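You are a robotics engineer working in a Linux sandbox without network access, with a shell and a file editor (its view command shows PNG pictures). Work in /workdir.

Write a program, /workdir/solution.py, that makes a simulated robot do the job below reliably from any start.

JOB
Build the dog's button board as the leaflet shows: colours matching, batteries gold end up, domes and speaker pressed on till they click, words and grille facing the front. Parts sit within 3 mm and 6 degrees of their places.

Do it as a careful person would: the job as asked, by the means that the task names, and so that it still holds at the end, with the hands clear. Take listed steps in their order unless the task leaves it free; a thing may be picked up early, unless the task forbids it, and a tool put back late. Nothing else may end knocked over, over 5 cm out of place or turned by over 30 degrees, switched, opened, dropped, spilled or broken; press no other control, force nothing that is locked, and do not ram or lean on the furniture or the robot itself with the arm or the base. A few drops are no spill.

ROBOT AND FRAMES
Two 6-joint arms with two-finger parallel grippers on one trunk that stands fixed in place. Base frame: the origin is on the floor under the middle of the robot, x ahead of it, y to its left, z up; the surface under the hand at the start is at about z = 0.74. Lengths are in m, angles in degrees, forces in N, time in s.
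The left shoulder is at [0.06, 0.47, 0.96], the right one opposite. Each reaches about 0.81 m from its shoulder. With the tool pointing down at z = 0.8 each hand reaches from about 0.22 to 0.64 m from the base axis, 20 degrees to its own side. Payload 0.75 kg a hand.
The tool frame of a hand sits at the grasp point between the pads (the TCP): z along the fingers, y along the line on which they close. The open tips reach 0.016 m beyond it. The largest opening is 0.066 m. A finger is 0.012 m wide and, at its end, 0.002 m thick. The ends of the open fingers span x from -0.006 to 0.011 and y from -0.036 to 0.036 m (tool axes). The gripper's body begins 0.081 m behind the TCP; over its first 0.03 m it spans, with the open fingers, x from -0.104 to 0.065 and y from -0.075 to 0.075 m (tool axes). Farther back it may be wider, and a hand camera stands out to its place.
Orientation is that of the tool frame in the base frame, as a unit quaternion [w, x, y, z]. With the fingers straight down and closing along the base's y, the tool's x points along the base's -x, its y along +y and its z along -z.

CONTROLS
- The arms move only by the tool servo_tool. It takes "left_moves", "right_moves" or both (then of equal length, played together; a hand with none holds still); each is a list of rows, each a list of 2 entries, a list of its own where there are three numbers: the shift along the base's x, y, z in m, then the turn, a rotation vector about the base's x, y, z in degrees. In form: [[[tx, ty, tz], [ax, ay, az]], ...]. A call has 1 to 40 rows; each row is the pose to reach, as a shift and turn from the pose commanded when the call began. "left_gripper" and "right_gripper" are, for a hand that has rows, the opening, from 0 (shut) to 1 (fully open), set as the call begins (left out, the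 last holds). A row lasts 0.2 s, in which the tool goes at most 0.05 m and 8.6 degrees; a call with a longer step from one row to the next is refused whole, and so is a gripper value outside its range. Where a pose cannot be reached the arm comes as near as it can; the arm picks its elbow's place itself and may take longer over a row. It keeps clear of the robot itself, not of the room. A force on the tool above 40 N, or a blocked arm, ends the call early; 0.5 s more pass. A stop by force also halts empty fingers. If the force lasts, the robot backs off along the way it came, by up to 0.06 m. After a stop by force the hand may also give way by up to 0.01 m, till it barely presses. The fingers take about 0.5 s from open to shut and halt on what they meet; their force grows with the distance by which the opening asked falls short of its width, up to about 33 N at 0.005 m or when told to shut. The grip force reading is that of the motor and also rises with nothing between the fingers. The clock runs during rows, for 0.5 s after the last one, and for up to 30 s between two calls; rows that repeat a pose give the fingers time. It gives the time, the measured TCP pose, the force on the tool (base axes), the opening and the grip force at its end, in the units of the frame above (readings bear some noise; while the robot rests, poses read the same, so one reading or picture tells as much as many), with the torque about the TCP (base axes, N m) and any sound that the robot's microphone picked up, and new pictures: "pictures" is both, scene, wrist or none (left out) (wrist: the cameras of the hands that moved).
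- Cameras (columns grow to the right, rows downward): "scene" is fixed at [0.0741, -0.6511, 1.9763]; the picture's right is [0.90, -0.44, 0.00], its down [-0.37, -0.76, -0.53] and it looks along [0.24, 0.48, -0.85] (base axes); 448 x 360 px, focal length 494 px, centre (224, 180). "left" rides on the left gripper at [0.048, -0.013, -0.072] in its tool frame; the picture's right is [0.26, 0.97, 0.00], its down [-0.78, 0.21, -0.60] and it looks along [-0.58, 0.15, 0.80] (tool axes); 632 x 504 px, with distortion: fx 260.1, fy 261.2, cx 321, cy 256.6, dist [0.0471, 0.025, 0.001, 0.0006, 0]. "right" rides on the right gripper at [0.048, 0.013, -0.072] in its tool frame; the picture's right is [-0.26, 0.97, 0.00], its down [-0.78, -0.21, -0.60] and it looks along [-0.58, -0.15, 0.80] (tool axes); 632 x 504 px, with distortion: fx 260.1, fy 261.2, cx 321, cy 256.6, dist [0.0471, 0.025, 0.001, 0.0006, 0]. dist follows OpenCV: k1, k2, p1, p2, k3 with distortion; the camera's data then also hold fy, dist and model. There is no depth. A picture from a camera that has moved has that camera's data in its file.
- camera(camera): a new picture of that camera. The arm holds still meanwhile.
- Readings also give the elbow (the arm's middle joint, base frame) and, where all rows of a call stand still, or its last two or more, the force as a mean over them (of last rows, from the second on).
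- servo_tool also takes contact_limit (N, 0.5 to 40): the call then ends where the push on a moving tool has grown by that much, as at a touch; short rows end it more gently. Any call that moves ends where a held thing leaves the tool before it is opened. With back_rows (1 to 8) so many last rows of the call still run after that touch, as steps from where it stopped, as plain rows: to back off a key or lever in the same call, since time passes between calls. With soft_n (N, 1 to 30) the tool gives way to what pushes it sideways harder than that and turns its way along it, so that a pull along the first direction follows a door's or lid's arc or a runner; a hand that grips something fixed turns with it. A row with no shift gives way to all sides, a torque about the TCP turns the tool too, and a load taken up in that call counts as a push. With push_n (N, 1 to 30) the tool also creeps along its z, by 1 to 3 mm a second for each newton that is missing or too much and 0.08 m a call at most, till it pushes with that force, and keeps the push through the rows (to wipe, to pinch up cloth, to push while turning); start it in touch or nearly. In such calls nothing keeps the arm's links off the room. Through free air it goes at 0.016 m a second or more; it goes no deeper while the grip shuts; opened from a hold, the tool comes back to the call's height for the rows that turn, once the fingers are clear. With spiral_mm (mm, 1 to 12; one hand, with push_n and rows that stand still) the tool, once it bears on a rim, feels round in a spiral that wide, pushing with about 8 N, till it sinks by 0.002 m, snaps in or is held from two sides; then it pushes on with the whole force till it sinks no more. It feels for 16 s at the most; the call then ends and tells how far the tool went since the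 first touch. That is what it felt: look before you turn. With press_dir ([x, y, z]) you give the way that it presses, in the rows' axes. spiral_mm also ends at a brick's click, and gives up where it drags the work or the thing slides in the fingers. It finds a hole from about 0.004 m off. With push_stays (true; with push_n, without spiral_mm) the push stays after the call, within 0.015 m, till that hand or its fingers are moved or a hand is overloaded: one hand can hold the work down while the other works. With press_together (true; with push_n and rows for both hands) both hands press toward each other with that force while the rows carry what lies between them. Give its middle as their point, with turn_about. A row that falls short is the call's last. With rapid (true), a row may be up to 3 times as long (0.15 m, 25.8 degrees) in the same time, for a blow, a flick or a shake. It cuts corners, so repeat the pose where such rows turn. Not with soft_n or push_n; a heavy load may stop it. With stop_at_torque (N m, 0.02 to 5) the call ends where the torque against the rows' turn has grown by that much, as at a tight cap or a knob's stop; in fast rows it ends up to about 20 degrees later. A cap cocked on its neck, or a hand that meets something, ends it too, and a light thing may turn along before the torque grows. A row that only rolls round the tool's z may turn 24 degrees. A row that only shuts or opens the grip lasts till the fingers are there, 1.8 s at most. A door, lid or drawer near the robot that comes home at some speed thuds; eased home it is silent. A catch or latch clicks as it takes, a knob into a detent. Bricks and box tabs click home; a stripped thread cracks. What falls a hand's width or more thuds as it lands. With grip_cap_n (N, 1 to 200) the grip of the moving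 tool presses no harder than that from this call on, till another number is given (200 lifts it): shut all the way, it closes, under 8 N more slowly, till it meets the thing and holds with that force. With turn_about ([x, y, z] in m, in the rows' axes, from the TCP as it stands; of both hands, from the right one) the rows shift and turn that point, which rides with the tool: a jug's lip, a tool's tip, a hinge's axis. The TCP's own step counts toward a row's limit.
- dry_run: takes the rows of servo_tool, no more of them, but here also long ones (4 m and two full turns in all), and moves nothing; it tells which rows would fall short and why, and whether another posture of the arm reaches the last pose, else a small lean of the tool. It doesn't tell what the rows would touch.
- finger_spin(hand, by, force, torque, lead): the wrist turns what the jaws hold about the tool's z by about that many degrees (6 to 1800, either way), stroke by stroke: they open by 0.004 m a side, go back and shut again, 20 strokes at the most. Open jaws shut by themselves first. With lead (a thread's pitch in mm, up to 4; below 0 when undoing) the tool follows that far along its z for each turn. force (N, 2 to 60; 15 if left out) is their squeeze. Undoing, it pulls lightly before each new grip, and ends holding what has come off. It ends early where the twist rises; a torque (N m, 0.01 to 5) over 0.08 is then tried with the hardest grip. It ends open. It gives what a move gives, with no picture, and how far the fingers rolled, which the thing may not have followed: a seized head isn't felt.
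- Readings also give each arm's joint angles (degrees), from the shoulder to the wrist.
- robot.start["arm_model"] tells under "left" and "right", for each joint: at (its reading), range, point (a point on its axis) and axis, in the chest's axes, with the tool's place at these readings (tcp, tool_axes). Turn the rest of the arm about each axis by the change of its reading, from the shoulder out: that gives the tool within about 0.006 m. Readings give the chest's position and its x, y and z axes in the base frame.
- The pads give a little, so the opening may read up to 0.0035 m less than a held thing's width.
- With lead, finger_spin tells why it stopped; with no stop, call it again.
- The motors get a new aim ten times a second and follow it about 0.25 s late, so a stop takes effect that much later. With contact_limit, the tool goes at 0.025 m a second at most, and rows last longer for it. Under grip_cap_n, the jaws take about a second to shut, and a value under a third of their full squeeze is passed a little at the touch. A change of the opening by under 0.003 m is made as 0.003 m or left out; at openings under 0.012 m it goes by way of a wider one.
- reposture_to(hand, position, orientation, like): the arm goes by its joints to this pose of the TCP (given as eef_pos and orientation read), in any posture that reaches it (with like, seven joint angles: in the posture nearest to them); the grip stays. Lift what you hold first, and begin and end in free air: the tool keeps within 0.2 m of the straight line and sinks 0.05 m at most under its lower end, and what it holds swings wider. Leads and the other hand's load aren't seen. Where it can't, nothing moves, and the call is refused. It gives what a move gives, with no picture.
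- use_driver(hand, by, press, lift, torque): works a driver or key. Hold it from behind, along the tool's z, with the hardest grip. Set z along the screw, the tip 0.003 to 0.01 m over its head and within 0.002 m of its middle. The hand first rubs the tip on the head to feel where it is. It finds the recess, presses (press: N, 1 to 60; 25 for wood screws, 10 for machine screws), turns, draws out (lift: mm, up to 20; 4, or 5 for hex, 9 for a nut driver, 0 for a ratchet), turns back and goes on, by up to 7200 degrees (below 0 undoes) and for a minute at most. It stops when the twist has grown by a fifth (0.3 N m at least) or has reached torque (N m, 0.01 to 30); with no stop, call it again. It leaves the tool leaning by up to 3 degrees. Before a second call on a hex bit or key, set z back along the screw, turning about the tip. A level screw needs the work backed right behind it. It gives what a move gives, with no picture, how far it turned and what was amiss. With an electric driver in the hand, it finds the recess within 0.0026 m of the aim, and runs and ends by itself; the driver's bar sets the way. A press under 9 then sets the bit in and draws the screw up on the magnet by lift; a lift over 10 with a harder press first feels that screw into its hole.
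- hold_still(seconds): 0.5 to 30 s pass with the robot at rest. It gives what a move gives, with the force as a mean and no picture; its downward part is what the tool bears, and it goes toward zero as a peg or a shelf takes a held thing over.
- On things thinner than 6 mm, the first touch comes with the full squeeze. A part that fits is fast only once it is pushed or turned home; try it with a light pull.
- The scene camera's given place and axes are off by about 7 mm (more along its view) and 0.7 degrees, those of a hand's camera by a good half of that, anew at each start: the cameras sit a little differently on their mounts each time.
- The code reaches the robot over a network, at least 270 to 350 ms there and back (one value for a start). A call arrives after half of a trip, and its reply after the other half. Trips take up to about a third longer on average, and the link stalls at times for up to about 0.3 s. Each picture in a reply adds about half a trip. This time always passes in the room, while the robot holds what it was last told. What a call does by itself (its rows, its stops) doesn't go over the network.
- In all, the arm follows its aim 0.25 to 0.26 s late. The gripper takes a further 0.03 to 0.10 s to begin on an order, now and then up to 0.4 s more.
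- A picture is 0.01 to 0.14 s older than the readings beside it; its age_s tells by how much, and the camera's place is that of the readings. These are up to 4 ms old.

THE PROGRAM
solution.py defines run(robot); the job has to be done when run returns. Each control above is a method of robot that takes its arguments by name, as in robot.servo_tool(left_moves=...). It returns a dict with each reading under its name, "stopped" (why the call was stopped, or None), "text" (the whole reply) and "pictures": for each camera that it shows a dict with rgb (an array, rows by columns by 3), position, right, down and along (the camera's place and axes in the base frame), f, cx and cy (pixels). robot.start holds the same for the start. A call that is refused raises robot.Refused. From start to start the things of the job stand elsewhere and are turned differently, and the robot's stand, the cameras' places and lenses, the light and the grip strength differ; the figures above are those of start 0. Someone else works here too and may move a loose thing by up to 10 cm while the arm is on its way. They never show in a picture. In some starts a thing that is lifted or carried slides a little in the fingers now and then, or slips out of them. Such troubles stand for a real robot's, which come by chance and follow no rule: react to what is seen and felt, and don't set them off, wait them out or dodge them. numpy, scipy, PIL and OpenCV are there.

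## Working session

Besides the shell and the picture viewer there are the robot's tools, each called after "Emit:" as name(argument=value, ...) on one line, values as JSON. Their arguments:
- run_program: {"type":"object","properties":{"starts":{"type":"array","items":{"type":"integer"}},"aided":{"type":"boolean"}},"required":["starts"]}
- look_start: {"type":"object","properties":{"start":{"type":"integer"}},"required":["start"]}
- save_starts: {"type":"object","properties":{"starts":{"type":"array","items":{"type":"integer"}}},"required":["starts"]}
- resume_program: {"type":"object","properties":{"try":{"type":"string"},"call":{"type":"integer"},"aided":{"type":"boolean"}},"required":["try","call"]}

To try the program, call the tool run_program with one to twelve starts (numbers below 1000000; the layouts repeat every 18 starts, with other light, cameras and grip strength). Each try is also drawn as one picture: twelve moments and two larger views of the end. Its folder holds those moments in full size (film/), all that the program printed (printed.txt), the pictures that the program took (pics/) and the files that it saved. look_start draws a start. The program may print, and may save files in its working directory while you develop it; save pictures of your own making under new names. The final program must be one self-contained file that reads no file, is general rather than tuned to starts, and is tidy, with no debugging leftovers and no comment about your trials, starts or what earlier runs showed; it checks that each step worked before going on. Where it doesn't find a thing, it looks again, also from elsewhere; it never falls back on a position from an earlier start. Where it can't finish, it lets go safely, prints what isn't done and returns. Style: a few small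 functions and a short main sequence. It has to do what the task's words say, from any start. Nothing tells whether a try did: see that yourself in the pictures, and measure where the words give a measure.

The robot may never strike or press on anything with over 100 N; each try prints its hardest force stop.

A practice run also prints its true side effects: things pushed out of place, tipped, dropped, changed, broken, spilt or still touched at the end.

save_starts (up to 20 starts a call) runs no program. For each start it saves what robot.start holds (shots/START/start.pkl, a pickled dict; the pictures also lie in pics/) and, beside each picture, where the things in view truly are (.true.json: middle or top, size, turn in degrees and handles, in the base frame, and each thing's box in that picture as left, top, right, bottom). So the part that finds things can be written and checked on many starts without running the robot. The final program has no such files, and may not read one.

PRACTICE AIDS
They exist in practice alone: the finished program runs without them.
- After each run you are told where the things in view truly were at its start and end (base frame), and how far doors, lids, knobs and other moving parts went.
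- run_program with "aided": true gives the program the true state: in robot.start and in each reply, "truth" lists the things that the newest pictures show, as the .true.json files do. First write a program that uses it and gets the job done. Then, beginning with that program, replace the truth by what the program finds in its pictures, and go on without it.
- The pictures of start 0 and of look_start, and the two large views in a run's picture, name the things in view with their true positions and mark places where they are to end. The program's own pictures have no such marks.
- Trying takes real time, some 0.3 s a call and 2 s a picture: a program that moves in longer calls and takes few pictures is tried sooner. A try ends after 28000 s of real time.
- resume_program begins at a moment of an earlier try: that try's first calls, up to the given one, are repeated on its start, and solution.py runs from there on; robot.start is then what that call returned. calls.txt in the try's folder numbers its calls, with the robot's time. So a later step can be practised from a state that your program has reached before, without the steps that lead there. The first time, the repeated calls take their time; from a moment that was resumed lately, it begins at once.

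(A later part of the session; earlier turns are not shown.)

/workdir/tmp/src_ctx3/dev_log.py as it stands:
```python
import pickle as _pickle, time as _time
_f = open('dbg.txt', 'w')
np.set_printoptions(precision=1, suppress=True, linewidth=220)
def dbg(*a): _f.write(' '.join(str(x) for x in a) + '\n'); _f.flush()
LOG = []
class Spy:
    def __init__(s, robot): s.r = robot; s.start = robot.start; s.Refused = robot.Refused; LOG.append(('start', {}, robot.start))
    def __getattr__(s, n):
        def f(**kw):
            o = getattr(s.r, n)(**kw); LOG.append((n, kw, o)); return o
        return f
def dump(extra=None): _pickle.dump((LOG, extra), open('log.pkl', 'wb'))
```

```bash
cd /workdir && cat src/i_*.py src/dev_log.py src/x4.py; cat tmp/off.py
```

```text
# ---------------------------------------------------------------- handling a part

ENTRY = {"base": 7.0, "battery": 15.0, "dome": 5.0, "speaker": 7.0}     # how far a part goes in
PUSH = {"base": 8, "battery": 12, "dome": 28, "speaker": 28}
HOVER, CLEARANCE = 45.0, 3.0
LEANS = np.array([0, 4, 7, 10, 12, 14, 17])


def recognise(thing, shot, spread):
    """Fit a part to one close picture. Returns whether it is there."""
    found = fit(thing, [shot], spread, 10).sum() > 0.5
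    if found and thing.kind == "dome":
        thing.known |= read_word(thing, [shot])
    return found


def pick(bench, thing, move):
    """Take a part up. Returns its pose in the tool frame."""
    arm = move.arm
    bench.go(arm, raised(arm, thing.pose @ move.grip, HOVER), bench.terrain(), hand(OPEN), opening=OPEN)
    before = thing.pose
    if not recognise(thing, Shot(arm), thing.freedom * [1, 1, 0, 0, 0, 1]):
        raise Lost(f"the {thing} is not where it was")
    if norm(gap(before, thing.pose)) > 8:
        raise Trouble(f"the {thing} has moved")
    grip = thing.pose @ move.grip
    for height in (28, 14, 0):
        if arm.creep(raised(arm, grip, height), opening=jaws(move.width), contact_limit=12):
            raise Lost(f"something is in the way at the {thing}")
    arm.rest(4, opening=0)
    if abs(arm.opening + 1.5 - move.width) > 3:
        raise Lost(f"the fingers missed the {thing}")
    held = inv(arm.tool()) @ thing.pose
    held[Y, 3] = inv(move.grip)[Y, 3]
    arm.move(raised(arm, grip, 30), step=12)
    return inspect(arm, thing, held, move.width, Shot(arm))


def inspect(arm, thing, held, width, shot):
    """Measure how a part lies between the fingers."""
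    thing.pose = arm.tool() @ held
    if arm.opening < width - 6:
        raise Lost(f"the {thing} slipped out")
    if recognise(thing, shot, (3, 3, 3, 3, 3, 3 * (thing.kind == "speaker" or not thing.upright))):
        return inv(arm.tool()) @ thing.pose
    return held


def carry(bench, thing, move, held):
    """Bring a held part over its target. Returns how it lies in the fingers there, and the target."""
    arm, board, target = move.arm, bench.board, shift(z=-CLEARANCE * move.final) @ move.target
    load = np.vstack([hand(move.width), apply(held, SOLIDS[thing.kind][::3])])
    above = raised(arm, target @ inv(held), ENTRY[thing.kind] * move.final + 32)
    bench.go(arm, above, bench.terrain(thing), load)
    shot, before, thing.pose = Shot(arm), board.pose, arm.tool() @ held
    if move.final:
        board.follow([shot.without(thing.solid)])
        target = board.pose @ inv(before) @ target
        if thing.colour in COLOURS:
            shot = shot.without(apply(target, rings((29, -SEATS[thing.kind]), (29, 0))))
    if arm.opening < move.width - 6 or fit(thing, [shot], np.full(6, 0.01), 3).sum() < 0.7:
        held = inspect(arm, thing, held, move.width, shot)
    return held, target


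def put(thing, move, held, target):
    """Lower a held part onto its target, feel for the seat if it meets the rim, and push it home."""
    arm, entry, goal = move.arm, ENTRY[thing.kind] * move.final, target @ inv(held)
    for height in (20, 12, 7, 3, 3, 3):
        arm.creep(raised(arm, goal, entry + height))
        if height == 3 and norm(gap(goal, arm.tool())[:2]) < 0.7:
            break
    arm.creep(shift(z=-3) @ goal, contact_limit=4)
    thing.pose, clicks = arm.tool() @ held, arm.clicks
    if arm.opening < move.width - 6:
        raise Lost(f"the {thing} slipped out")
    if move.final and thing.pose[Z, 3] - target[Z, 3] > entry - 2:
        arm.push(10, spiral_mm=5)
    if move.final and target[Z, Z] > 0.999:
        arm.push(PUSH[thing.kind])
    thing.clicked |= arm.clicks > clicks


def let_go(arm, opening):
    """Open the fingers and draw them up clear."""
    arm.reset()
    arm.rest(3, opening=opening)
    arm.move(raised(arm, arm.tool(), HOVER), step=10)


def verify(bench, thing, arm, pose, final):
    """Check with a picture that a part that was let go is at a pose, or find out how it differs."""
    arm.rest(2, opening=OPEN)
    shot, before = Shot(arm), bench.board.pose
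    thing.pose = pose
    if final:
        bench.board.follow([shot.without(1.1 * (thing.solid - thing.middle) + thing.middle)])
        thing.pose = bench.board.seat(thing)
    seated = replace(thing, fitted=final)
    spread = (1, 1, 3, 3, 3, 2 * (thing.kind == "speaker")) if final else thing.freedom * [1, 1, 0, 0, 0, 1]
    if not recognise(seated, shot, spread):
        raise Lost(f"the {thing} is not where it was put")
    thing.pose, thing.known = seated.pose, seated.known


def press(bench, thing):
    """Press on the top of a part with shut fingertips."""
    azimuth, tilt = np.array(list(product(range(-90, 91, 10), range(0, 51, 5)))).T
    top = thing.middle + thing.middle - thing.pose[:3, 3]
    tools, terrain = shift(*top) @ downward(azimuth, tilt) @ shift(-2.5, 0, -16), bench.terrain(thing)
    costs = np.array([effort(arm, terrain, tools, 0) for arm in bench.arms])
    a, k = np.unravel_index(costs.argmin(), costs.shape)
    arm = bench.arms[a]
    bench.go(arm, raised(arm, tools[k], 35), bench.terrain(), hand(OPEN), opening=0)
    clicks = arm.clicks
    for height in (22, 12, 6):
        arm.creep(raised(arm, tools[k], height))
    arm.creep(shift(z=-4) @ tools[k], contact_limit=4)
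    arm.push(30)
    thing.clicked |= arm.clicks > clicks
    arm.move(raised(arm, arm.tool(), HOVER - 12), step=10)
    verify(bench, thing, arm, thing.pose, True)


def face_speaker(bench, speaker):
    """Look at the speaker's broad faces until its grille is seen."""
    if abs(speaker.pose[Z, X]) > 0.7:
        speaker.known = read_grille(speaker, bench.circle(speaker.middle, 170))
        return
    arms = sorted(bench.arms, key=lambda arm: norm(arm.shoulder - speaker.middle))
    for arm, side in product(arms, (1, -1)):
        with suppress(Trouble):
            if not speaker.known:
                shot = bench.look(arm, speaker.middle, 150, bearing(side * speaker.pose[:3, X]), 5, 40)
                fit(speaker, [shot], speaker.freedom / 3)
                speaker.known = read_grille(speaker, [shot])


# ---------------------------------------------------------------- the job

def next_move(bench, thing):
    goals, extra = shift(z=CLEARANCE) @ bench.board.seats(thing), 0.0
    if thing.kind == "speaker":     # where the slot is far off, it goes in leaning towards the robot
        goals, extra = goals @ shift(-14, 0, 4) @ turn(Y, -LEANS) @ shift(14, 0, -4), (LEANS > 0) + LEANS / 4
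    return plan(bench, thing, goals, extra)


def advance(bench, thing, move):
    """Take a part one move nearer to being home."""
    board = bench.board
    if not board.holds(thing):
        held, target = carry(bench, thing, move, pick(bench, thing, move))
        put(thing, move, held, target)
        let_go(move.arm, jaws(move.width))
        verify(bench, thing, move.arm, target, move.final)
    if thing.kind in ("dome", "speaker") and board.holds(thing) and not thing.clicked:
        press(bench, thing)
    if board.holds(thing) and (thing.clicked or thing.kind in ("base", "battery")):
        thing.fitted, thing.pose = True, board.seat(thing)
        board.parts.append(thing)


def fit_all(bench, kind):
    """Fit the parts of one kind, the most awkward first."""
    thing, place = None, bench.board.pose[:3, 3]
    for _ in range(3 * COUNTS[kind] + 6):
        bench.search(kind, place)
        loose = [other for other in bench.things if other.kind == kind and not other.fitted]
        if kind == "speaker" and loose and not loose[0].known:
            face_speaker(bench, loose[0])
        moves = {other: next_move(bench, other) for other in loose}
        possible = [other for other in loose if moves[other].cost < np.inf or bench.board.holds(other)]
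        if not possible:
            break
        thing = thing if thing in possible else max(possible, key=lambda other: moves[other].cost)
        try:
            advance(bench, thing, moves[thing])
        except Trouble as trouble:
            print(trouble)
            for arm in bench.busy:
                let_go(arm, max(arm.opening, jaws(moves[thing].width)))
            if isinstance(trouble, Lost):
                place = np.r_[thing.middle[:2], TABLE]
                bench.things.remove(thing)
    if sum(part.kind == kind for part in bench.board.parts) < COUNTS[kind]:
        raise Trouble(f"not every {kind} could be fitted")


def run(robot):
    bench = Bench(robot)
    try:
        bench.survey()
        for kind in COUNTS:
            fit_all(bench, kind)
    except Trouble as trouble:
        print("Not done:", trouble)
    for arm in list(bench.busy):
        bench.park(arm)


# ================= development wrapper (not part of the final program)
import pickle as _pickle, time as _time, traceback as _tb
_f = open('dbg.txt', 'w')
np.set_printoptions(precision=1, suppress=True, linewidth=220)
def dbg(*a): _f.write(' '.join(str(x) for x in a) + '\n'); _f.flush()
LOG, STATES, _B = [], [], []
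class Spy:
    def __init__(s, robot): s.r = robot; s.start = robot.start; s.Refused = robot.Refused; LOG.append(('start', {}, robot.start))
    def __getattr__(s, n):
        def f(**kw):
            o = getattr(s.r, n)(**kw); c = dict(o)
            c['pictures'] = {k: {**p, 'rgb': cv2.imencode('.png', p['rgb'], [cv2.IMWRITE_PNG_COMPRESSION, 1])[1]} for k, p in (o.get('pictures') or {}).items()}
            LOG.append((n, kw, c))
            if o.get('heard'): dbg('      heard', len(LOG) - 1, o['heard'])
            return o
        return f
def _state(b):
    return dict(k=len(LOG) - 1, arms=[{k: copy(v) for k, v in a.__dict__.items() if k not in ('robot', 'reply')} for a in b.arms], busy=[a.side for a in b.busy],
                things=[dict(t.__dict__) for t in b.things], board=b.board.pose, sockets=b.board.sockets, leaflet=b.leaflet)
def _truth(thing):
    for n, kw, o in LOG[::-1]:
        if o.get('pictures'):
            T = [t for t in o.get('truth') or [] if thing.kind in t['name'] and (thing.kind in ('battery', 'speaker') or thing.colour in t['name'])]
            B = [t for t in o.get('truth') or [] if t['name'] == 'button board']
            if not T: return ''
            t = min(T, key=lambda t: norm(np.array(t['centre']) * 1000 - thing.middle)); y = lambda t: [v for k, v in t.items() if 'yaw' in k or 'turn' in k]
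            return f"true {np.array(t['centre']) * 1000} {y(t)} board {np.array(B[0]['centre']) * 1000 if B else ''} {y(B[0]) if B else ''}"
def _wrap(owner, name, after=None, before=None):
    old = owner[name] if isinstance(owner, dict) else getattr(owner, name)
    def new(*a, **k):
        s = before(*a, **k) if before else None
        r = old(*a, **k)
        if after: after(s, r, *a, **k)
        return r
    owner.__setitem__(name, new) if isinstance(owner, dict) else setattr(owner, name, new)
_G, _V = globals(), [False]
def _desc(a, T):
    az = bearing(T[:3, 1]) - 90; tilt = np.degrees(np.arctan2(T[:2, 2] @ [np.cos(np.radians(az)), np.sin(np.radians(az))], -T[2, 2]))
    return f'({T[0,3]:.0f},{T[1,3]:.0f}) az{wrap(az):.0f} t{tilt:.0f} J3 {a.joints(T)[2]:.0f}'
def _adv(b, t, m):
    STATES.append(_state(b)); _V[0] = True
    dbg('##', len(LOG) - 1, t, m.arm.side, _desc(m.arm, t.pose @ m.grip), '->', _desc(m.arm, m.target @ m.grip), 'FINAL' if m.final else 'stage', round(m.cost, 1), 'lean', np.degrees(np.arccos(min(m.target[2, 2], 1))).round(), 'cpu', round(_time.process_time()))
_wrap(_G, 'advance', lambda s, r, b, t, m: dbg('   => fitted', t.fitted, 'clicked', t.clicked), _adv)
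_wrap(_G, 'fit', lambda s, r, t, shots, *a: _V[0] and dbg('    fit', len(LOG) - 1, 'board' if isinstance(t, Board) else t, np.round(r * 100), gap(s, t.pose)), lambda t, *a: t.pose)
_wrap(_G, 'read_word', lambda s, r, t, shots: _V[0] and dbg('    word', r, gap(s, t.pose)[5].round(1)), lambda t, *a: t.pose)
_wrap(_G, 'read_grille', lambda s, r, t, shots: dbg('    grille', len(LOG) - 1, r, t.pose[:3, 0], t.pose[:3, 2]))
_wrap(_G, 'verify', lambda s, r, b, t, arm, pose, final: dbg('    verify', len(LOG) - 1, gap(b.board.seat(t) if final else pose, t.pose), _truth(t)))
_wrap(Arm, 'creep', lambda s, r, a, pose, **k: dbg('    creep', len(LOG) - 1, gap(pose, a.tool()), 'F', a.force, 'open', round(a.opening, 1), 'STOP' * bool(r), k.get('contact_limit', '')))
def _push(s, r, a, n, **k):
    o = LOG[-2][2]; h = a.heading(s[:3, 3]); R = turn(Z, -h)[:3, :3]
    dbg('    SPIRAL' if k else '    push', len(LOG) - 2, n, 'went', gap(s, a.tool()), 'in tool', s[:3, :3].T @ gap(s, a.tool())[:3], 'Frad', R @ o[a.side + '_force'], 'dt', round(o['clock'] - LOG[-3][2]['clock'], 1), (o['stopped'] or '')[28:80])
_wrap(Arm, 'push', _push, lambda a, *x, **k: a.tool())
def _upd(b, shots): _V[0] = False
_wrap(Bench, 'update', lambda s, r, b, shots: dbg('  update', len(LOG) - 1, len(shots), [sum(t.kind == k for t in b.things) for k in SOLIDS], [(str(t), t.middle, t.pose[2, 2].round(2)) for t in b.things if not t.fitted and (t.perched or not t.upright)], 'cpu', round(_time.process_time())), _upd)
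_wrap(Bench, '__init__', lambda s, r, b, robot: _B.append(b))
_print = print
def print(*a): _print(*a); dbg('!!', len(LOG) - 1, *a)
_run = run
def run(robot):
    try: _run(Spy(robot))
    except Exception: print('CRASH', _tb.format_exc()[-900:])
    finally:
        b = _B[0]; STATES.append(_state(b))
        _pickle.dump((LOG, dict(states=STATES, heights=b.heights, bare=getattr(b, 'bare', None))), open('log.pkl', 'wb'))
        _print('fitted', [sum(t.kind == k and t.fitted for t in b.things) for k in SOLIDS], 'calls', len(LOG))
def _rep(a,q):
    pose=a.forward(q);quaternion = np.roll(Rotation.from_matrix(pose[:3, :3]).as_quat(), 1)
    a.read(a.robot.reposture_to(hand=a.side, position=list(pose[:3, 3] / 1000), orientation=list(quaternion),like=list(a.reply[a.side + "_joint angles"])));a.command=pose
def _run(robot):
    b=Bench(robot);a=b.arms[0];b.board=Board(np.eye(4),{});rng=np.random.default_rng(0);R={}
    cases=[(440,210,-33,0),(440,55,-47,0),(520,210,-30,0),(520,60,-40,15),(520,60,-40,10),(440,130,0,30),(470,150,-30,-10),(460,100,-60,25),(530,130,-35,0),(500,210,20,20)]
    f=lambda v:' '.join(f'{x:5.2f}' for x in v)
    for name in 'FG':
        for x,y,az,tilt in cases:
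            P=shift(x+rng.normal()*4,y+rng.normal()*4,795)@downward(az,tilt)
            if not a.joints(shift(z=26)@P)[2]>33: continue
            a.trim=np.zeros(6);a.move(shift(420+rng.normal()*40,250+rng.normal()*60,900)@downward(-30,0),shift(z=45)@raised(a,P,0),raised(a,P,32),step=40);a.rest()
            dbg(name,a.joints(P),'per step',f(a.joints(shift(z=-6)@P)-a.joints(P)))
            for i,h in enumerate((22,16,10,4,-2)):
                G=shift(z=h)@P;q=a.joints(G)+[0,-0.15,0,0,0,0];t0=a.reply['clock']
                if name=='F': _rep(a,q)
                else:
                    C=a.forward(q);a.send([moved(a.command,gap(a.command,C)/2)@turn(Z,1.5),C@turn(Z,-1.5),C,C])
                g=gap(G,a.tool());g[:3]=turn(Z,-a.q[0])[:3,:3]@g[:3];dbg('  ',f(q-a.q),'|',f(g[:3]),'|',round(a.reply['clock']-t0,1))
    b.things=[]
import sys,pickle,glob,time
exec(''.join(open(f).read() for f in sorted(glob.glob('src/[a-i]_*.py'))))
np.set_printoptions(precision=1,suppress=True,linewidth=200)
class Fake: pass
Arm.rest=lambda *a,**k:None
def readlog(run):
    LOG,extra=pickle.load(open(glob.glob(f'runs/{run}/log.pkl')[0],'rb'));return LOG,extra
def shot_at(LOG,arms,k):
    n,kw,o=LOG[k];o=dict(o);o['pictures']={c:{**p,'rgb':p['rgb'] if p['rgb'].ndim==3 else cv2.imdecode(p['rgb'],1)} for c,p in o['pictures'].items()}
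    a=[a for a in arms if a.side+'_moves' in kw][0];a.read(o);s=Shot(a);s.k=k;s.truth=o.get('truth');s.opening=a.opening;return s
def load(run):
    LOG,extra=readlog(run)
    r=Fake();r.start=LOG[0][2];arms=[Arm(r,s) for s in('left','right')]
    return LOG,extra,arms,[shot_at(LOG,arms,k) for k in range(1,len(LOG)) if LOG[k][2].get('pictures')]
def bench_at(run,k):
    LOG,extra=readlog(run);st=[s for s in extra['states'] if s['k']<=k][-1]
    b=Bench.__new__(Bench);b.arms=[Arm.__new__(Arm) for a in st['arms']]
    for a,d in zip(b.arms,st['arms']): a.__dict__=d
    b.things=[Thing(**t) for t in st['things']];b.board=Board(st['board'],st['sockets']);b.leaflet=st['leaflet'];b.heights=extra['heights'];b.bare=extra['bare']
    b.board.parts=sorted([t for t in b.things if t.fitted],key=lambda t:list(SOLIDS).index(t.kind));b.busy=set()
    return LOG,b
def commands(LOG,arms):
    cmd={'left':None,'right':None}
    for k,(n,kw,o) in enumerate(LOG[1:],1):
        if n=='reposture_to':
            P=shift(*1000*np.array(kw['position']));P[:3,:3]=Rotation.from_quat(np.roll(kw['orientation'],-1)).as_matrix();cmd[kw['hand']]=P
        for a in arms:
            if a.side+'_moves' in kw or kw.get('hand')==a.side:
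                if n=='servo_tool':
                    if o['stopped'] or 'push_n' in kw: cmd[a.side]=None
                    if cmd[a.side] is not None:
                        r=kw[a.side+'_moves'][-1];cmd[a.side]=moved(cmd[a.side],np.r_[np.array(r[0])*1000,r[1]])
                q0=a.q;a.read(o);yield k,n,kw,o,a,cmd[a.side],q0
def show(s,scale=110): return np.clip(s.rgb*scale,0,255).astype(np.uint8)[:,:,::-1].copy()
def dots(im,px,col,f=1):
    for u in np.reshape(px,(-1,2)): cv2.circle(im,tuple(((u+.5)*f*16-8).astype(int)),12,col,-1,cv2.LINE_AA,4)
def sheet(ims,cols,name='tmp/a.png',f=1):
    h=max(i.shape[0] for i in ims);w=max(i.shape[1] for i in ims);o=np.zeros(((len(ims)+cols-1)//cols*h,cols*w,3),np.uint8)
    for k,i in enumerate(ims): o[k//cols*h:k//cols*h+i.shape[0],k%cols*w:k%cols*w+i.shape[1]]=i
    cv2.imwrite(name,cv2.resize(o,None,fx=f,fy=f,interpolation=cv2.INTER_AREA) if f!=1 else o)
def cached(n):
    A,S,board,sockets,T=pickle.load(open(f'tmp/S{n}.pkl','rb'))
    arms=[Arm.__new__(Arm) for a in A];shots=[Shot.__new__(Shot) for s in S]
    for a,d in zip(arms,A): a.__dict__=d
    for s,d in zip(shots,S): s.__dict__=d;s.arm=arms[s.arm];s.patches={};s.rgb=s.rgb.astype(np.float32)
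    return arms,shots,board,sockets,T
def crop(s,P,r,f=3,scale=110):
    u=s.project(np.array(P,float));M=np.array([[f,0,f*(r-u[0])],[0,f,f*(r-u[1])]],float)
    return cv2.warpAffine(show(s,scale),M,(int(2*r*f),int(2*r*f)),flags=cv2.INTER_CUBIC),(lambda px:(px-u+r)*f)
def dot(im,px,col):
    for u in np.reshape(px,(-1,2)): cv2.circle(im,tuple((u*16).astype(int)),14,col,-1,cv2.LINE_AA,4)
```

View /workdir/start0/pics/000_scene.png

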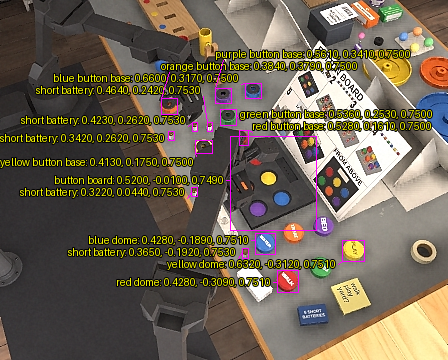

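```bash
cd /workdir && ls runs/012_start1 runs/012_start1/film; head -c 9000 runs/012_start1/dbg.txt; cat runs/016_start1/dbg.txt | head -64
```

```text
runs/012_start1:
calls.txt
dbg.txt
film
film.png
log.pkl
pics
printed.txt
solution.py

runs/012_start1/film:
00_0s.png
01_26s.png
02_63s.png
03_88s.png
04_124s.png
05_184s.png
06_269s.png
07_339s.png
08_466s.png
09_578s.png
10_754s.png
11_811s.png
  update 74 34 [6, 6, 6, 1] [] cpu 38
## 74 orange base left (584,478) az-40 t-15 J3 55 -> (445,131) az-40 t-15 J3 54 FINAL 2.0 lean 0.0 cpu 42
    fit 77 orange base [100.] [-0.6  0.2  0.   0.   0.   0. ]
    creep 78 [-0.3 -0.   1.6  0.  -0.2  0.1] F [3.5 0.9 3. ] open 66.0  12
    creep 79 [-1.7 -0.8 -2.8  0.1  0.4  0. ] F [-6.5  0.1  1.8] open 66.0  12
    creep 80 [ 2.8 -0.8  2.9 -0.1 -0.8 -0.1] F [2.2 0.1 2.8] open 66.0  12
    fit 83 orange base [100.] [-0.2  0.3 -0.7 -0.4 -0.7 -0. ]
    fit 85 board [100.] [-0.1 -0.1  0.1  0.   0.  -0. ]
    fit 85 orange base [94.] [-0. -0.  0.  0. -0. -0.]
    creep 86 [ 0.5  0.5 -2.1  0.1  0.2 -0. ] F [-7.8  6.3  2. ] open 51.8  
    creep 87 [ 1.   0.2  0.5 -0.2 -0.1 -0.1] F [-0.3 -0.5  1.6] open 51.8  
    creep 88 [ 0.3 -0.3  1.6 -0.3 -0.2 -0.1] F [ 2.8 -1.4  1.6] open 51.8  
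    creep 89 [-1.8  0.6 -2.3  0.3  0.4 -0. ] F [-8.5  8.6  1.3] open 51.8  
    creep 90 [ 1.2 -1.5 -0.9 -0.  -0.3  0.1] F [ 7.2 -7.2 -2.2] open 51.8  
    creep 91 [ 0.7 -0.6 -1.   0.1 -0.2  0.1] F [ 9.2 -7.5 -2.8] open 51.8  
    creep 92 [-0.4  0.6  9.5 -0.2  0.3 -0.1] F [ 1.6 -1.4 -0.9] open 51.8 STOP 4
    SPIRAL 93 10 went [-1.9  2.7 -9.5 -1.4 -1.5 -0.2] in tool [ 0.7  0.8 10. ] Frad [ 6.5  0.  11.3] dt 17.9 
    push 95 8 went [-0.3  0.2  0.1 -0.3 -0.1  0. ] in tool [ 0.4 -0.  -0. ] Frad [ 6.5 -1.9  8.1] dt 2.9 
    fit 101 board [100.] [-1.4  1.9  0.2  0.   0.  -0.5]
    fit 101 orange base [100.] [-0.4  0.6  1.2 -0.3 -1.   0. ]
    verify 101 [-0.4  0.6  1.2 -0.3 -1.   0. ] true [437. 136. 761.] [-164.0] board [498. 135. 749.] [-91.0]
   => fitted True clicked False
## 101 blue base left (588,392) az-10 t15 J3 86 -> (516,59) az-40 t15 J3 56 FINAL 1.9 lean 0.0 cpu 42
    fit 103 blue base [96.] [-0.5  0.1  0.   0.   0.   0. ]
    creep 104 [-0.1  0.1  2.8  0.  -0.1 -0.2] F [-0.3  0.7  2.6] open 66.0  12
    creep 105 [ 1.  -0.8  2.3  0.1 -0.2 -0. ] F [1.7 0.  2.3] open 66.0  12
    creep 106 [-0.2 -0.7  0.7  0.1 -0.2 -0. ] F [ 0.8 -0.1  2.4] open 66.0  12
    fit 109 blue base [90.] [ 0.3  0.5  0.2 -0.2 -1.6 -0. ]
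    fit 111 board [98.] [ 0.2 -0.2 -0.   0.   0.   0.1]
    fit 111 blue base [] [0. 0. 0. 0. 0. 0.]
    fit 111 blue base [] [0. 0. 0. 0. 0. 0.]
    creep 112 [-0.6  0.7 -0.9  0.1  0.1 -0.1] F [-7.4  6.5  0.4] open 52.7  
    creep 113 [ 0.5 -0.2  0.1  0.1 -0.  -0.1] F [-9.5  9.3  1. ] open 52.7  
    creep 114 [ 0.6 -1.   0.5 -0.4 -0.4  0. ] F [ 2.6 -2.   1.1] open 52.7  
    creep 115 [-1.  -0.3 -0.9  0.1  0.1  0.1] F [-10.8   9.5   0.3] open 52.7  
    creep 116 [ 0.  -0.2  1.2  0.1 -0.  -0.1] F [-9.7  8.9  1. ] open 52.7  
    creep 117 [ 0.7 -0.4 15.1 -0.   0.2 -0.1] F [-7.7  7.1  0. ] open 52.7 STOP 4
    SPIRAL 118 10 went [ -1.6   2.5 -14.   -1.1  -0.7  -0.6] in tool [ 6.   0.9 13. ] Frad [-2.3 -0.2  4. ] dt 9.7 ): it sank and bears again, or is held from two side
    push 120 8 went [ 0.1 -0.   0.2 -0.3  0.  -0.1] in tool [-0.1  0.1 -0.2] Frad [-1.1 -1.   8.9] dt 2.8 
    fit 126 board [] [0. 0. 0. 0. 0. 0.]
    fit 126 blue base [89.] [-1.4  1.9  0.9 -0.2  1.1  0. ]
    verify 126 [-1.4  1.9  0.9 -0.2  1.1  0. ] true [515.  58. 761.] [-13.0] board [497. 136. 749.] [-90.0]
   => fitted False clicked False
## 126 blue base left (516,61) az-40 t14 J3 55 -> (517,59) az-40 t15 J3 55 FINAL 1.9 lean 0.0 cpu 43
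    fit 128 blue base [76.] [ 0.1 -0.4  0.   0.   0.   0. ]
    creep 129 [ 0.9 -0.5  5.3 -0.2 -0.2 -0.1] F [-0.1  0.2  2.4] open 65.4  12
    creep 130 [ 0.1 -1.5  0.8 -0.6  0.   0.1] F [ 2.  -1.3  3.2] open 65.4  12
    creep 131 [-2.   1.5 -3.2  0.7  0.2  0. ] F [-5.2  5.9  2.6] open 65.4  12
    fit 134 blue base [76.] [ 1.8 -1.  -0.5 -3.1 -5.4  0. ]
    fit 136 board [100.] [-0.5  1.1 -0.5  0.   0.   0.1]
    fit 136 blue base [] [0. 0. 0. 0. 0. 0.]
    fit 136 blue base [] [0. 0. 0. 0. 0. 0.]
    creep 137 [-0.1 -0.1 -0.9  0.1  0.   0. ] F [ 1.8 -2.5  3.2] open 52.4  
    creep 138 [-0.7  0.9 -1.3 -0.1  0.4 -0. ] F [-1.6  1.6  2.1] open 52.4  
    creep 139 [ 0.5  1.2 -0.7  0.2  0.  -0.1] F [-6.7  6.1  1.2] open 52.4  
    creep 140 [ 0.9 -0.7  1.4 -0.1 -0.4 -0.1] F [ 0.2 -0.3  2.7] open 52.4  
    creep 141 [-1.7  1.2 -3.1  0.2  0.4  0.3] F [-10.2  10.3   1.3] open 52.4  
    creep 142 [ 0.3 -1.1  0.4 -0.1  0.   0. ] F [-9.6  8.3  0.1] open 52.4  
    creep 143 [ 0.1 -1.2 13.  -0.2  0.  -0.2] F [-6.8  5.7 -0.4] open 52.4 STOP 4
    SPIRAL 144 10 went [-11.9   9.1 -10.1  -2.   -1.9  -1.8] in tool [16.3 -0.5  7.8] Frad [ 9.2  2.2 16.1] dt 18.3 
    push 146 8 went [-0.1  0.1  0.1 -0.4 -0.5  0.1] in tool [ 0.1 -0.  -0.1] Frad [ 5.2 -0.3 11.8] dt 2.9 
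    fit 152 board [0.] [-3.2  1.8 -0.1  0.   0.   0.2]
    fit 152 blue base [0.] [-1.3  0.7 -7.  -1.1 -2.7 -0. ]
!! 152 the blue base is not where it was put
  update 163 4 [6, 6, 6, 1] [('blue base', array([507.4,  65. , 761.7]), np.float64(1.0))] cpu 45
## 163 red base left (591,304) az-70 t0 J3 59 -> (514,220) az-31 t0 J3 74 FINAL 1.8 lean 0.0 cpu 45
    fit 165 red base [96.] [0.1 0.3 0.  0.  0.  0. ]
    creep 166 [-0.9  0.7  1.3 -0.  -0.   0. ] F [2.4 0.  2.7] open 66.0  12
    creep 167 [-1.   0.5 -1.1 -0.1  0.1  0. ] F [-7.1  2.8  1.9] open 66.0  12
    creep 168 [ 3.  -0.5  2.7 -0.2 -0.5  0. ] F [-3.6  1.6  3.2] open 66.0  12
    fit 171 red base [88.] [ 0.3  0.7  0.8  2.1  0.5 -0. ]
    fit 173 board [] [0. 0. 0. 0. 0. 0.]
    fit 173 red base [] [0. 0. 0. 0. 0. 0.]
    fit 173 red base [] [0. 0. 0. 0. 0. 0.]
    creep 174 [-0.7 -0.   2.8  0.  -0.1  0.1] F [ 0.8 -0.6  1.7] open 51.8  
    creep 175 [ 1.2 -1.   4.5 -0.2 -0.5  0.1] F [ 2.4 -0.3  3.6] open 51.8  
    creep 176 [ 0.2  0.  -0.5  0.  -0.1  0.1] F [0.6 0.2 2.2] open 51.8  
    creep 177 [ 0.6  0.  -0.3 -0.1 -0.2  0.1] F [ 1.4 -1.2  2.6] open 51.8  
    creep 178 [-0.8  0.3  7.4  0.1  0.1 -0.1] F [-1.5  0.9 -0.4] open 52.1 STOP 4
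    push 179 8 went [-0.6  0.4 -0.3 -0.7 -1.3 -0. ] in tool [0.7 0.  0.3] Frad [ 7.7  1.3 11.6] dt 2.9 
    fit 185 board [84.] [-0.1  0.3 -0.1  0.   0.   0.2]
    fit 185 red base [86.] [-0.1  0.   1.3  0.2  0.7 -0. ]
    verify 185 [-0.1  0.   1.3  0.2  0.7 -0. ] true [510. 220. 761.] [-43.0] board [490. 142. 749.] [-92.0]
   => fitted True clicked False
## 185 blue base left (507,65) az-40 t13 J3 58 -> (508,65) az-41 t10 J3 52 FINAL 1.8 lean 0.0 cpu 46
   => fitted True clicked False
## 185 green base left (492,446) az0 t0 J3 101 -> (435,221) az-41 t0 J3 96 FINAL 1.7 lean 0.0 cpu 46
    fit 187 green base [99.] [-0.6  0.4  0.   0.   0.   0. ]
    creep 188 [-2.1  0.8  1.6  0.   0.5 -0.1] F [-5.1 -0.1  2.4] open 66.0  12
    creep 189 [ 1.9  0.9  0.6  0.  -0.3  0.2] F [-0.2  0.8  2.5] open 66.0  12
    creep 190 [ 1.2 -0.3  1.8  0.  -0.2  0.1] F [ 1.4 -0.7  2.3] open 66.0  12
    fit 193 green base [96.] [ 0.2  0.4  0.3 -0.2 -0.7  0. ]
    fit 195 board [91.] [-0.8  0.   0.3  0.   0.  -0.3]
    fit 195 green base [79.] [-0. -0. -0.  0. -0.  0.]
    creep 196 [-0.2 -0.7  1.3  0.3  0.2  0.3] F [-6.1  5.1  1.8] open 52.7  
    creep 197 [ 1.9 -1.5  0.9 -0.3 -0.3 -0.4] F [ 2.1 -1.6  2.5] open 52.7  
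    creep 198 [ 0.5 -0.4  0.7 -0.1 -0.1 -0.1] F [ 2.  -1.   2.2] open 52.7  
    creep 199 [-0.4  0.2 -0.3 -0.  -0.  -0.1] F [ 2.3 -2.1  3.2] open 52.7  
    creep 200 [ 0.4  0.4  3.4 -0.3  0.   0.3] F [0.5 0.5 5.6] open 52.7 STOP 4
    push 201 8 went [-0.1  0.3 -0.  -0.7 -1.   0.1] in tool [0.3 0.2 0. ] Frad [ 5.1 -0.3 10.9] dt 2.9 
    fit 207 board [94.] [-0.1  0.   0.1  0.   0.  -0. ]
    fit 207 green base [90.] [ 0.  -0.2  1.1 -0.   0.3  0. ]
    verify 207 [ 0.  -0.2  1.1 -0.   0.3  0. ] true [432. 222. 761.] [94.0] board [490. 142. 749.] [-92.0]
   => fitted True clicked False
## 207 purple base left (382,443) az-10 t0 J3 127 -> (430,65) az-52 t0 J3 62 FINAL 1.7 lean 0.0 cpu 46
    fit 209 purple base [98.] [-0.4  0.2  0.   0.   0.   0. ]
    creep 210 [-0.9 -0.4  0.9  0.   0.1 -0.1] F [1.8 0.5 3.8] open 65.7  12
    creep 211 [-0.7 -0.8  0.3  0.   0.3 -0.1] F [ 1.6 -0.2  4.4] open 65.7  12
    creep 212 [-0.5 -0.2  0.3  0.2 -0.1  0.4] F [1.9 0.5 3.7] open 65.7  12
    fit 215 purple base [91.] [-0.   0.3  0.6 -0.7 -0.7  0. ]
    fit 217 board [88.] [ 0.7 -0.3  0.3  0.   0.   0.2]
    fit 217 purple base [] [0. 0. 0. 0. 0. 0.]
    fit 217 purple base [] [0. 0. 0. 0. 0. 0.]
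    creep 218 [ 0.   0.3  2.   0.2  0.2 -0.1] F [-4.9  7.2  0.9] open 52.1  
    creep 219 [ 0.2 -1.7  1.4 -0.5 -0.2 -0.1] F [ 1.9 -2.9  2.1] open 52.1  
    creep 220 [-0.4  0.6 -2.3  0.1  0.1 -0.1] F [-1.9  2.   2.1] open 52.1  
    creep 221 [-0.8  1.5 -0.7  0.3  0.1 -0.1] F [-5.8  6.6  2.5] open 52.1  
    creep 222 [ 0.2 -0.6  1.  -0.   0.   0.3] F [-6.7  7.4  1.3] open 52.1  
    creep 223 [-0.2 -0.8 11.7 -0.2 -0.2  0.3] F [-6.1  7.2 -1.2] open 52.1 STOP 4
    SPIRAL 224 10 went [-10.4   7.1  -9.5  -1.8  -1.8  -0.8] in tool [12.1 -3.6  9.6] Frad [ 4.7 -1.1  2.7] dt 18.2 ): it sank and bears again, or is held from two side
    push 226 8 went [ 0.2 -0.2 -0.1 -0.4 -0.2 -0. ] in tool [-0.3  0.   0.1] Frad [ 5.1  0.1 11.3] dt 2.8 
    fit 232 board [77.] [-6.8  3.4F [-34.4  34.6  91.8   0.   53.6  -1.4] per step  0.00  0.68  0.12  0.00 -0.80 -0.00
    0.13 -0.16  0.15  0.08 -0.36 -0.27 | -0.33 -1.29  0.60 | 1.1
    0.11 -0.17  0.27  0.08 -0.47 -0.29 |  0.05 -1.14  1.00 | 1.2
    0.14 -0.17  0.08  0.04 -0.17 -0.24 | -0.11 -1.26  0.20 | 1.0
    0.12 -0.13  0.01  0.09 -0.25 -0.29 | -0.75 -1.21  0.20 | 1.1
    0.11 -0.02 -0.06  0.04 -0.18 -0.27 | -0.64 -1.01  0.80 | 1.0
F [-47.6  53.2  55.6   0.   71.2  -0.6] per step  0.00  0.53  0.17  0.00 -0.70  0.00
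   -0.00  0.04 -0.59  0.05  0.29 -0.05 | -1.42 -0.14 -1.10 | 1.1
   -0.00 -0.09 -0.45 -0.01  0.14 -0.13 | -1.64  0.07 -1.70 | 1.1
    0.03 -0.11 -0.35 -0.01  0.05 -0.10 | -1.48 -0.21 -1.30 | 1.1
    0.01 -0.26  0.10 -0.01 -0.25 -0.02 | -0.64 -0.03 -0.60 | 1.0
    0.01 -0.17 -0.11 -0.01 -0.13 -0.02 | -1.07 -0.05 -0.70 | 1.1
F [-30.1  46.2  69.5   0.   64.4  -0.1] per step  0.00  0.58  0.14  0.00 -0.72  0.00
    0.11 -0.27  0.03 -0.02 -0.27  0.21 | -1.08 -0.90 -1.00 | 1.1
    0.12 -0.31  0.12 -0.05 -0.21  0.23 | -0.49 -0.91 -0.90 | 1.1
    0.10 -0.17 -0.08 -0.06 -0.15  0.22 | -1.04 -0.77 -0.60 | 1.0
    0.10 -0.19 -0.05 -0.06 -0.16  0.21 | -0.95 -0.72 -0.60 | 1.1
    0.10 -0.25  0.10 -0.06 -0.24  0.22 | -0.59 -0.74 -0.50 | 1.0
F [-42.6  53.3  56.7   0.8  54.9  -3. ] per step  0.00  0.55  0.13  0.01 -0.68 -0.01
    0.09 -0.16 -0.72  0.00 -0.10  0.00 | -3.91 -0.92 -4.40 | 1.1
    0.10 -0.12 -0.63 -0.09  0.23  0.05 | -2.28 -0.77 -3.10 | 1.1
    0.13 -0.31 -0.28 -0.10  0.07  0.09 | -1.58 -1.09 -3.20 | 1.0
    0.05 -0.28 -0.02  0.22 -0.48 -0.14 | -2.08 -1.13 -1.90 | 1.2
    0.06 -0.39 -0.02  0.09 -0.42 -0.07 | -2.21 -0.85 -3.00 | 1.1
F [-42.   59.4  43.9   0.4  66.7  -2.2] per step  0.00  0.49  0.20  0.00 -0.69 -0.01
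    0.06 -0.33 -0.06  0.07 -0.21  0.15 | -1.45 -0.82 -2.40 | 1.1
    0.04 -0.24 -0.10  0.07 -0.26  0.13 | -1.58 -0.67 -1.70 | 1.1
    0.02 -0.48  0.16  0.12 -0.38  0.10 | -1.51 -0.60 -2.90 | 1.0
    0.05 -0.33  0.03 -0.03 -0.35  0.06 | -1.57 -0.39 -2.00 | 1.1
    0.06 -0.40  0.12 -0.04 -0.37  0.08 | -1.43 -0.53 -2.20 | 1.0
F [-50.1  34.2  99.3  43.2  34.1 -83.9] per step  0.00  0.78  0.02  0.82 -0.58 -0.99
   -0.09 -0.12 -0.38 -0.22 -0.01  0.50 | -2.32  1.18 -1.40 | 1.2
   -0.05 -0.17 -0.15 -0.07 -0.17  0.35 | -1.51  0.89 -0.90 | 1.1
   -0.03 -0.19 -0.08  0.15 -0.28 -0.08 | -1.63  0.60 -1.00 | 1.0
   -0.12 -0.14 -0.08  0.62 -0.50 -0.73 | -2.66  1.08 -1.00 | 1.3
   -0.12 -0.22 -0.04  0.62 -0.35 -0.69 | -2.22  0.83 -1.50 | 1.0
F [-37.2  52.7  57.2  -1.3  80.   -6.9] per step  0.00  0.54  0.15 -0.00 -0.69  0.02
    0.01 -0.16 -0.18 -0.08 -0.07 -0.00 | -1.15  0.16 -0.80 | 1.1
    0.02 -0.30  0.19 -0.07 -0.30  0.02 | -0.45  0.07 -0.30 | 1.0
    0.03 -0.32  0.14 -0.07 -0.23  0.02 | -0.53  0.01 -0.80 | 1.1
   -0.00 -0.36  0.23 -0.08 -0.27 -0.00 | -0.35  0.27 -0.80 | 1.1
    0.03 -0.18 -0.09 -0.07 -0.13  0.02 | -1.03  0.00 -0.60 | 1.1
F [-39.7  37.   91.6 -17.6  28.9  34. ] per step  0.00  0.72  0.05 -0.43 -0.73  0.49
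    0.05 -0.23 -0.63 -0.29 -0.41  0.16 | -5.56 -0.31 -4.90 | 1.1
    0.04 -0.23 -0.31 -0.66 -0.57  0.59 | -4.23  0.28 -3.50 | 1.1
    0.00 -0.24 -0.23 -0.47 -0.54  0.40 | -3.59  0.29 -3.00 | 1.1
    0.01 -0.21 -0.24 -0.52 -0.43  0.55 | -3.23  0.33 -2.60 | 1.1
   -0.01 -0.20 -0.13 -0.33 -0.57  0.31 | -2.89  0.09 -2.00 | 1.0
F [-35.7  58.4  45.4   0.   76.2  -0.7] per step  0.00  0.49  0.21  0.00 -0.70 -0.00
   -0.03 -0.54 -0.19 -0.00 -0.51  0.17 | -3.61  0.28 -4.90 | 1.1
   -0.03 -0.59  0.24  0.04 -0.63  0.16 | -2.27  0.14 -3.20 | 1.1
   -0.02 -0.65  0.53 -0.00 -0.76  0.18 | -1.55  0.16 -2.30 | 1.1
   -0.02 -0.32  0.03  0.04 -0.33  0.17 | -1.49  0.08 -1.60 | 1.1
   -0.02 -0.40  0.18  0.04 -0.40  0.16 | -1.27  0.12 -1.60 | 1.1
F [-37.3  37.2  89.8  24.2  44.6 -73.4] per step  0.00  0.69  0.08  0.33 -0.70 -0.46
   -0.06 -0.07 -0.62  0.32 -0.02 -0.33 | -3.96 -0.22 -2.60 | 1.1
   -0.02 -0.15 -0.38  0.24 -0.10 -0.39 | -2.90 -0.29 -2.10 | 1.0
   -0.03 -0.21 -0.22  0.28 -0.21 -0.35 | -2.46 -0.21 -1.90 | 1.1
   -0.05 -0.05 -0.19  0.34 -0.11 -0.41 | -1.60 -0.19 -0.40 | 1.1
   -0.08 -0.09 -0.29  0.37  0.10 -0.28 | -1.68 -0.25 -1.10 | 1.1
G [-34.1  33.4  94.2   0.   52.4  -1.1] per step  0.00  0.70  0.12  0.00 -0.82 -0.00
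   -0.03 -0.10 -0.17 -0.05 -0.14  0.00 | -1.44  0.41 -0.30 | 1.7
   -0.08 -0.21 -0.17 -0.14 -0.17  0.38 | -1.83  0.99 -1.20 | 1.7
   -0.03 -0.29 -0.13 -0.01 -0.10  0.35 | -1.55  0.21 -1.60 | 1.7
```

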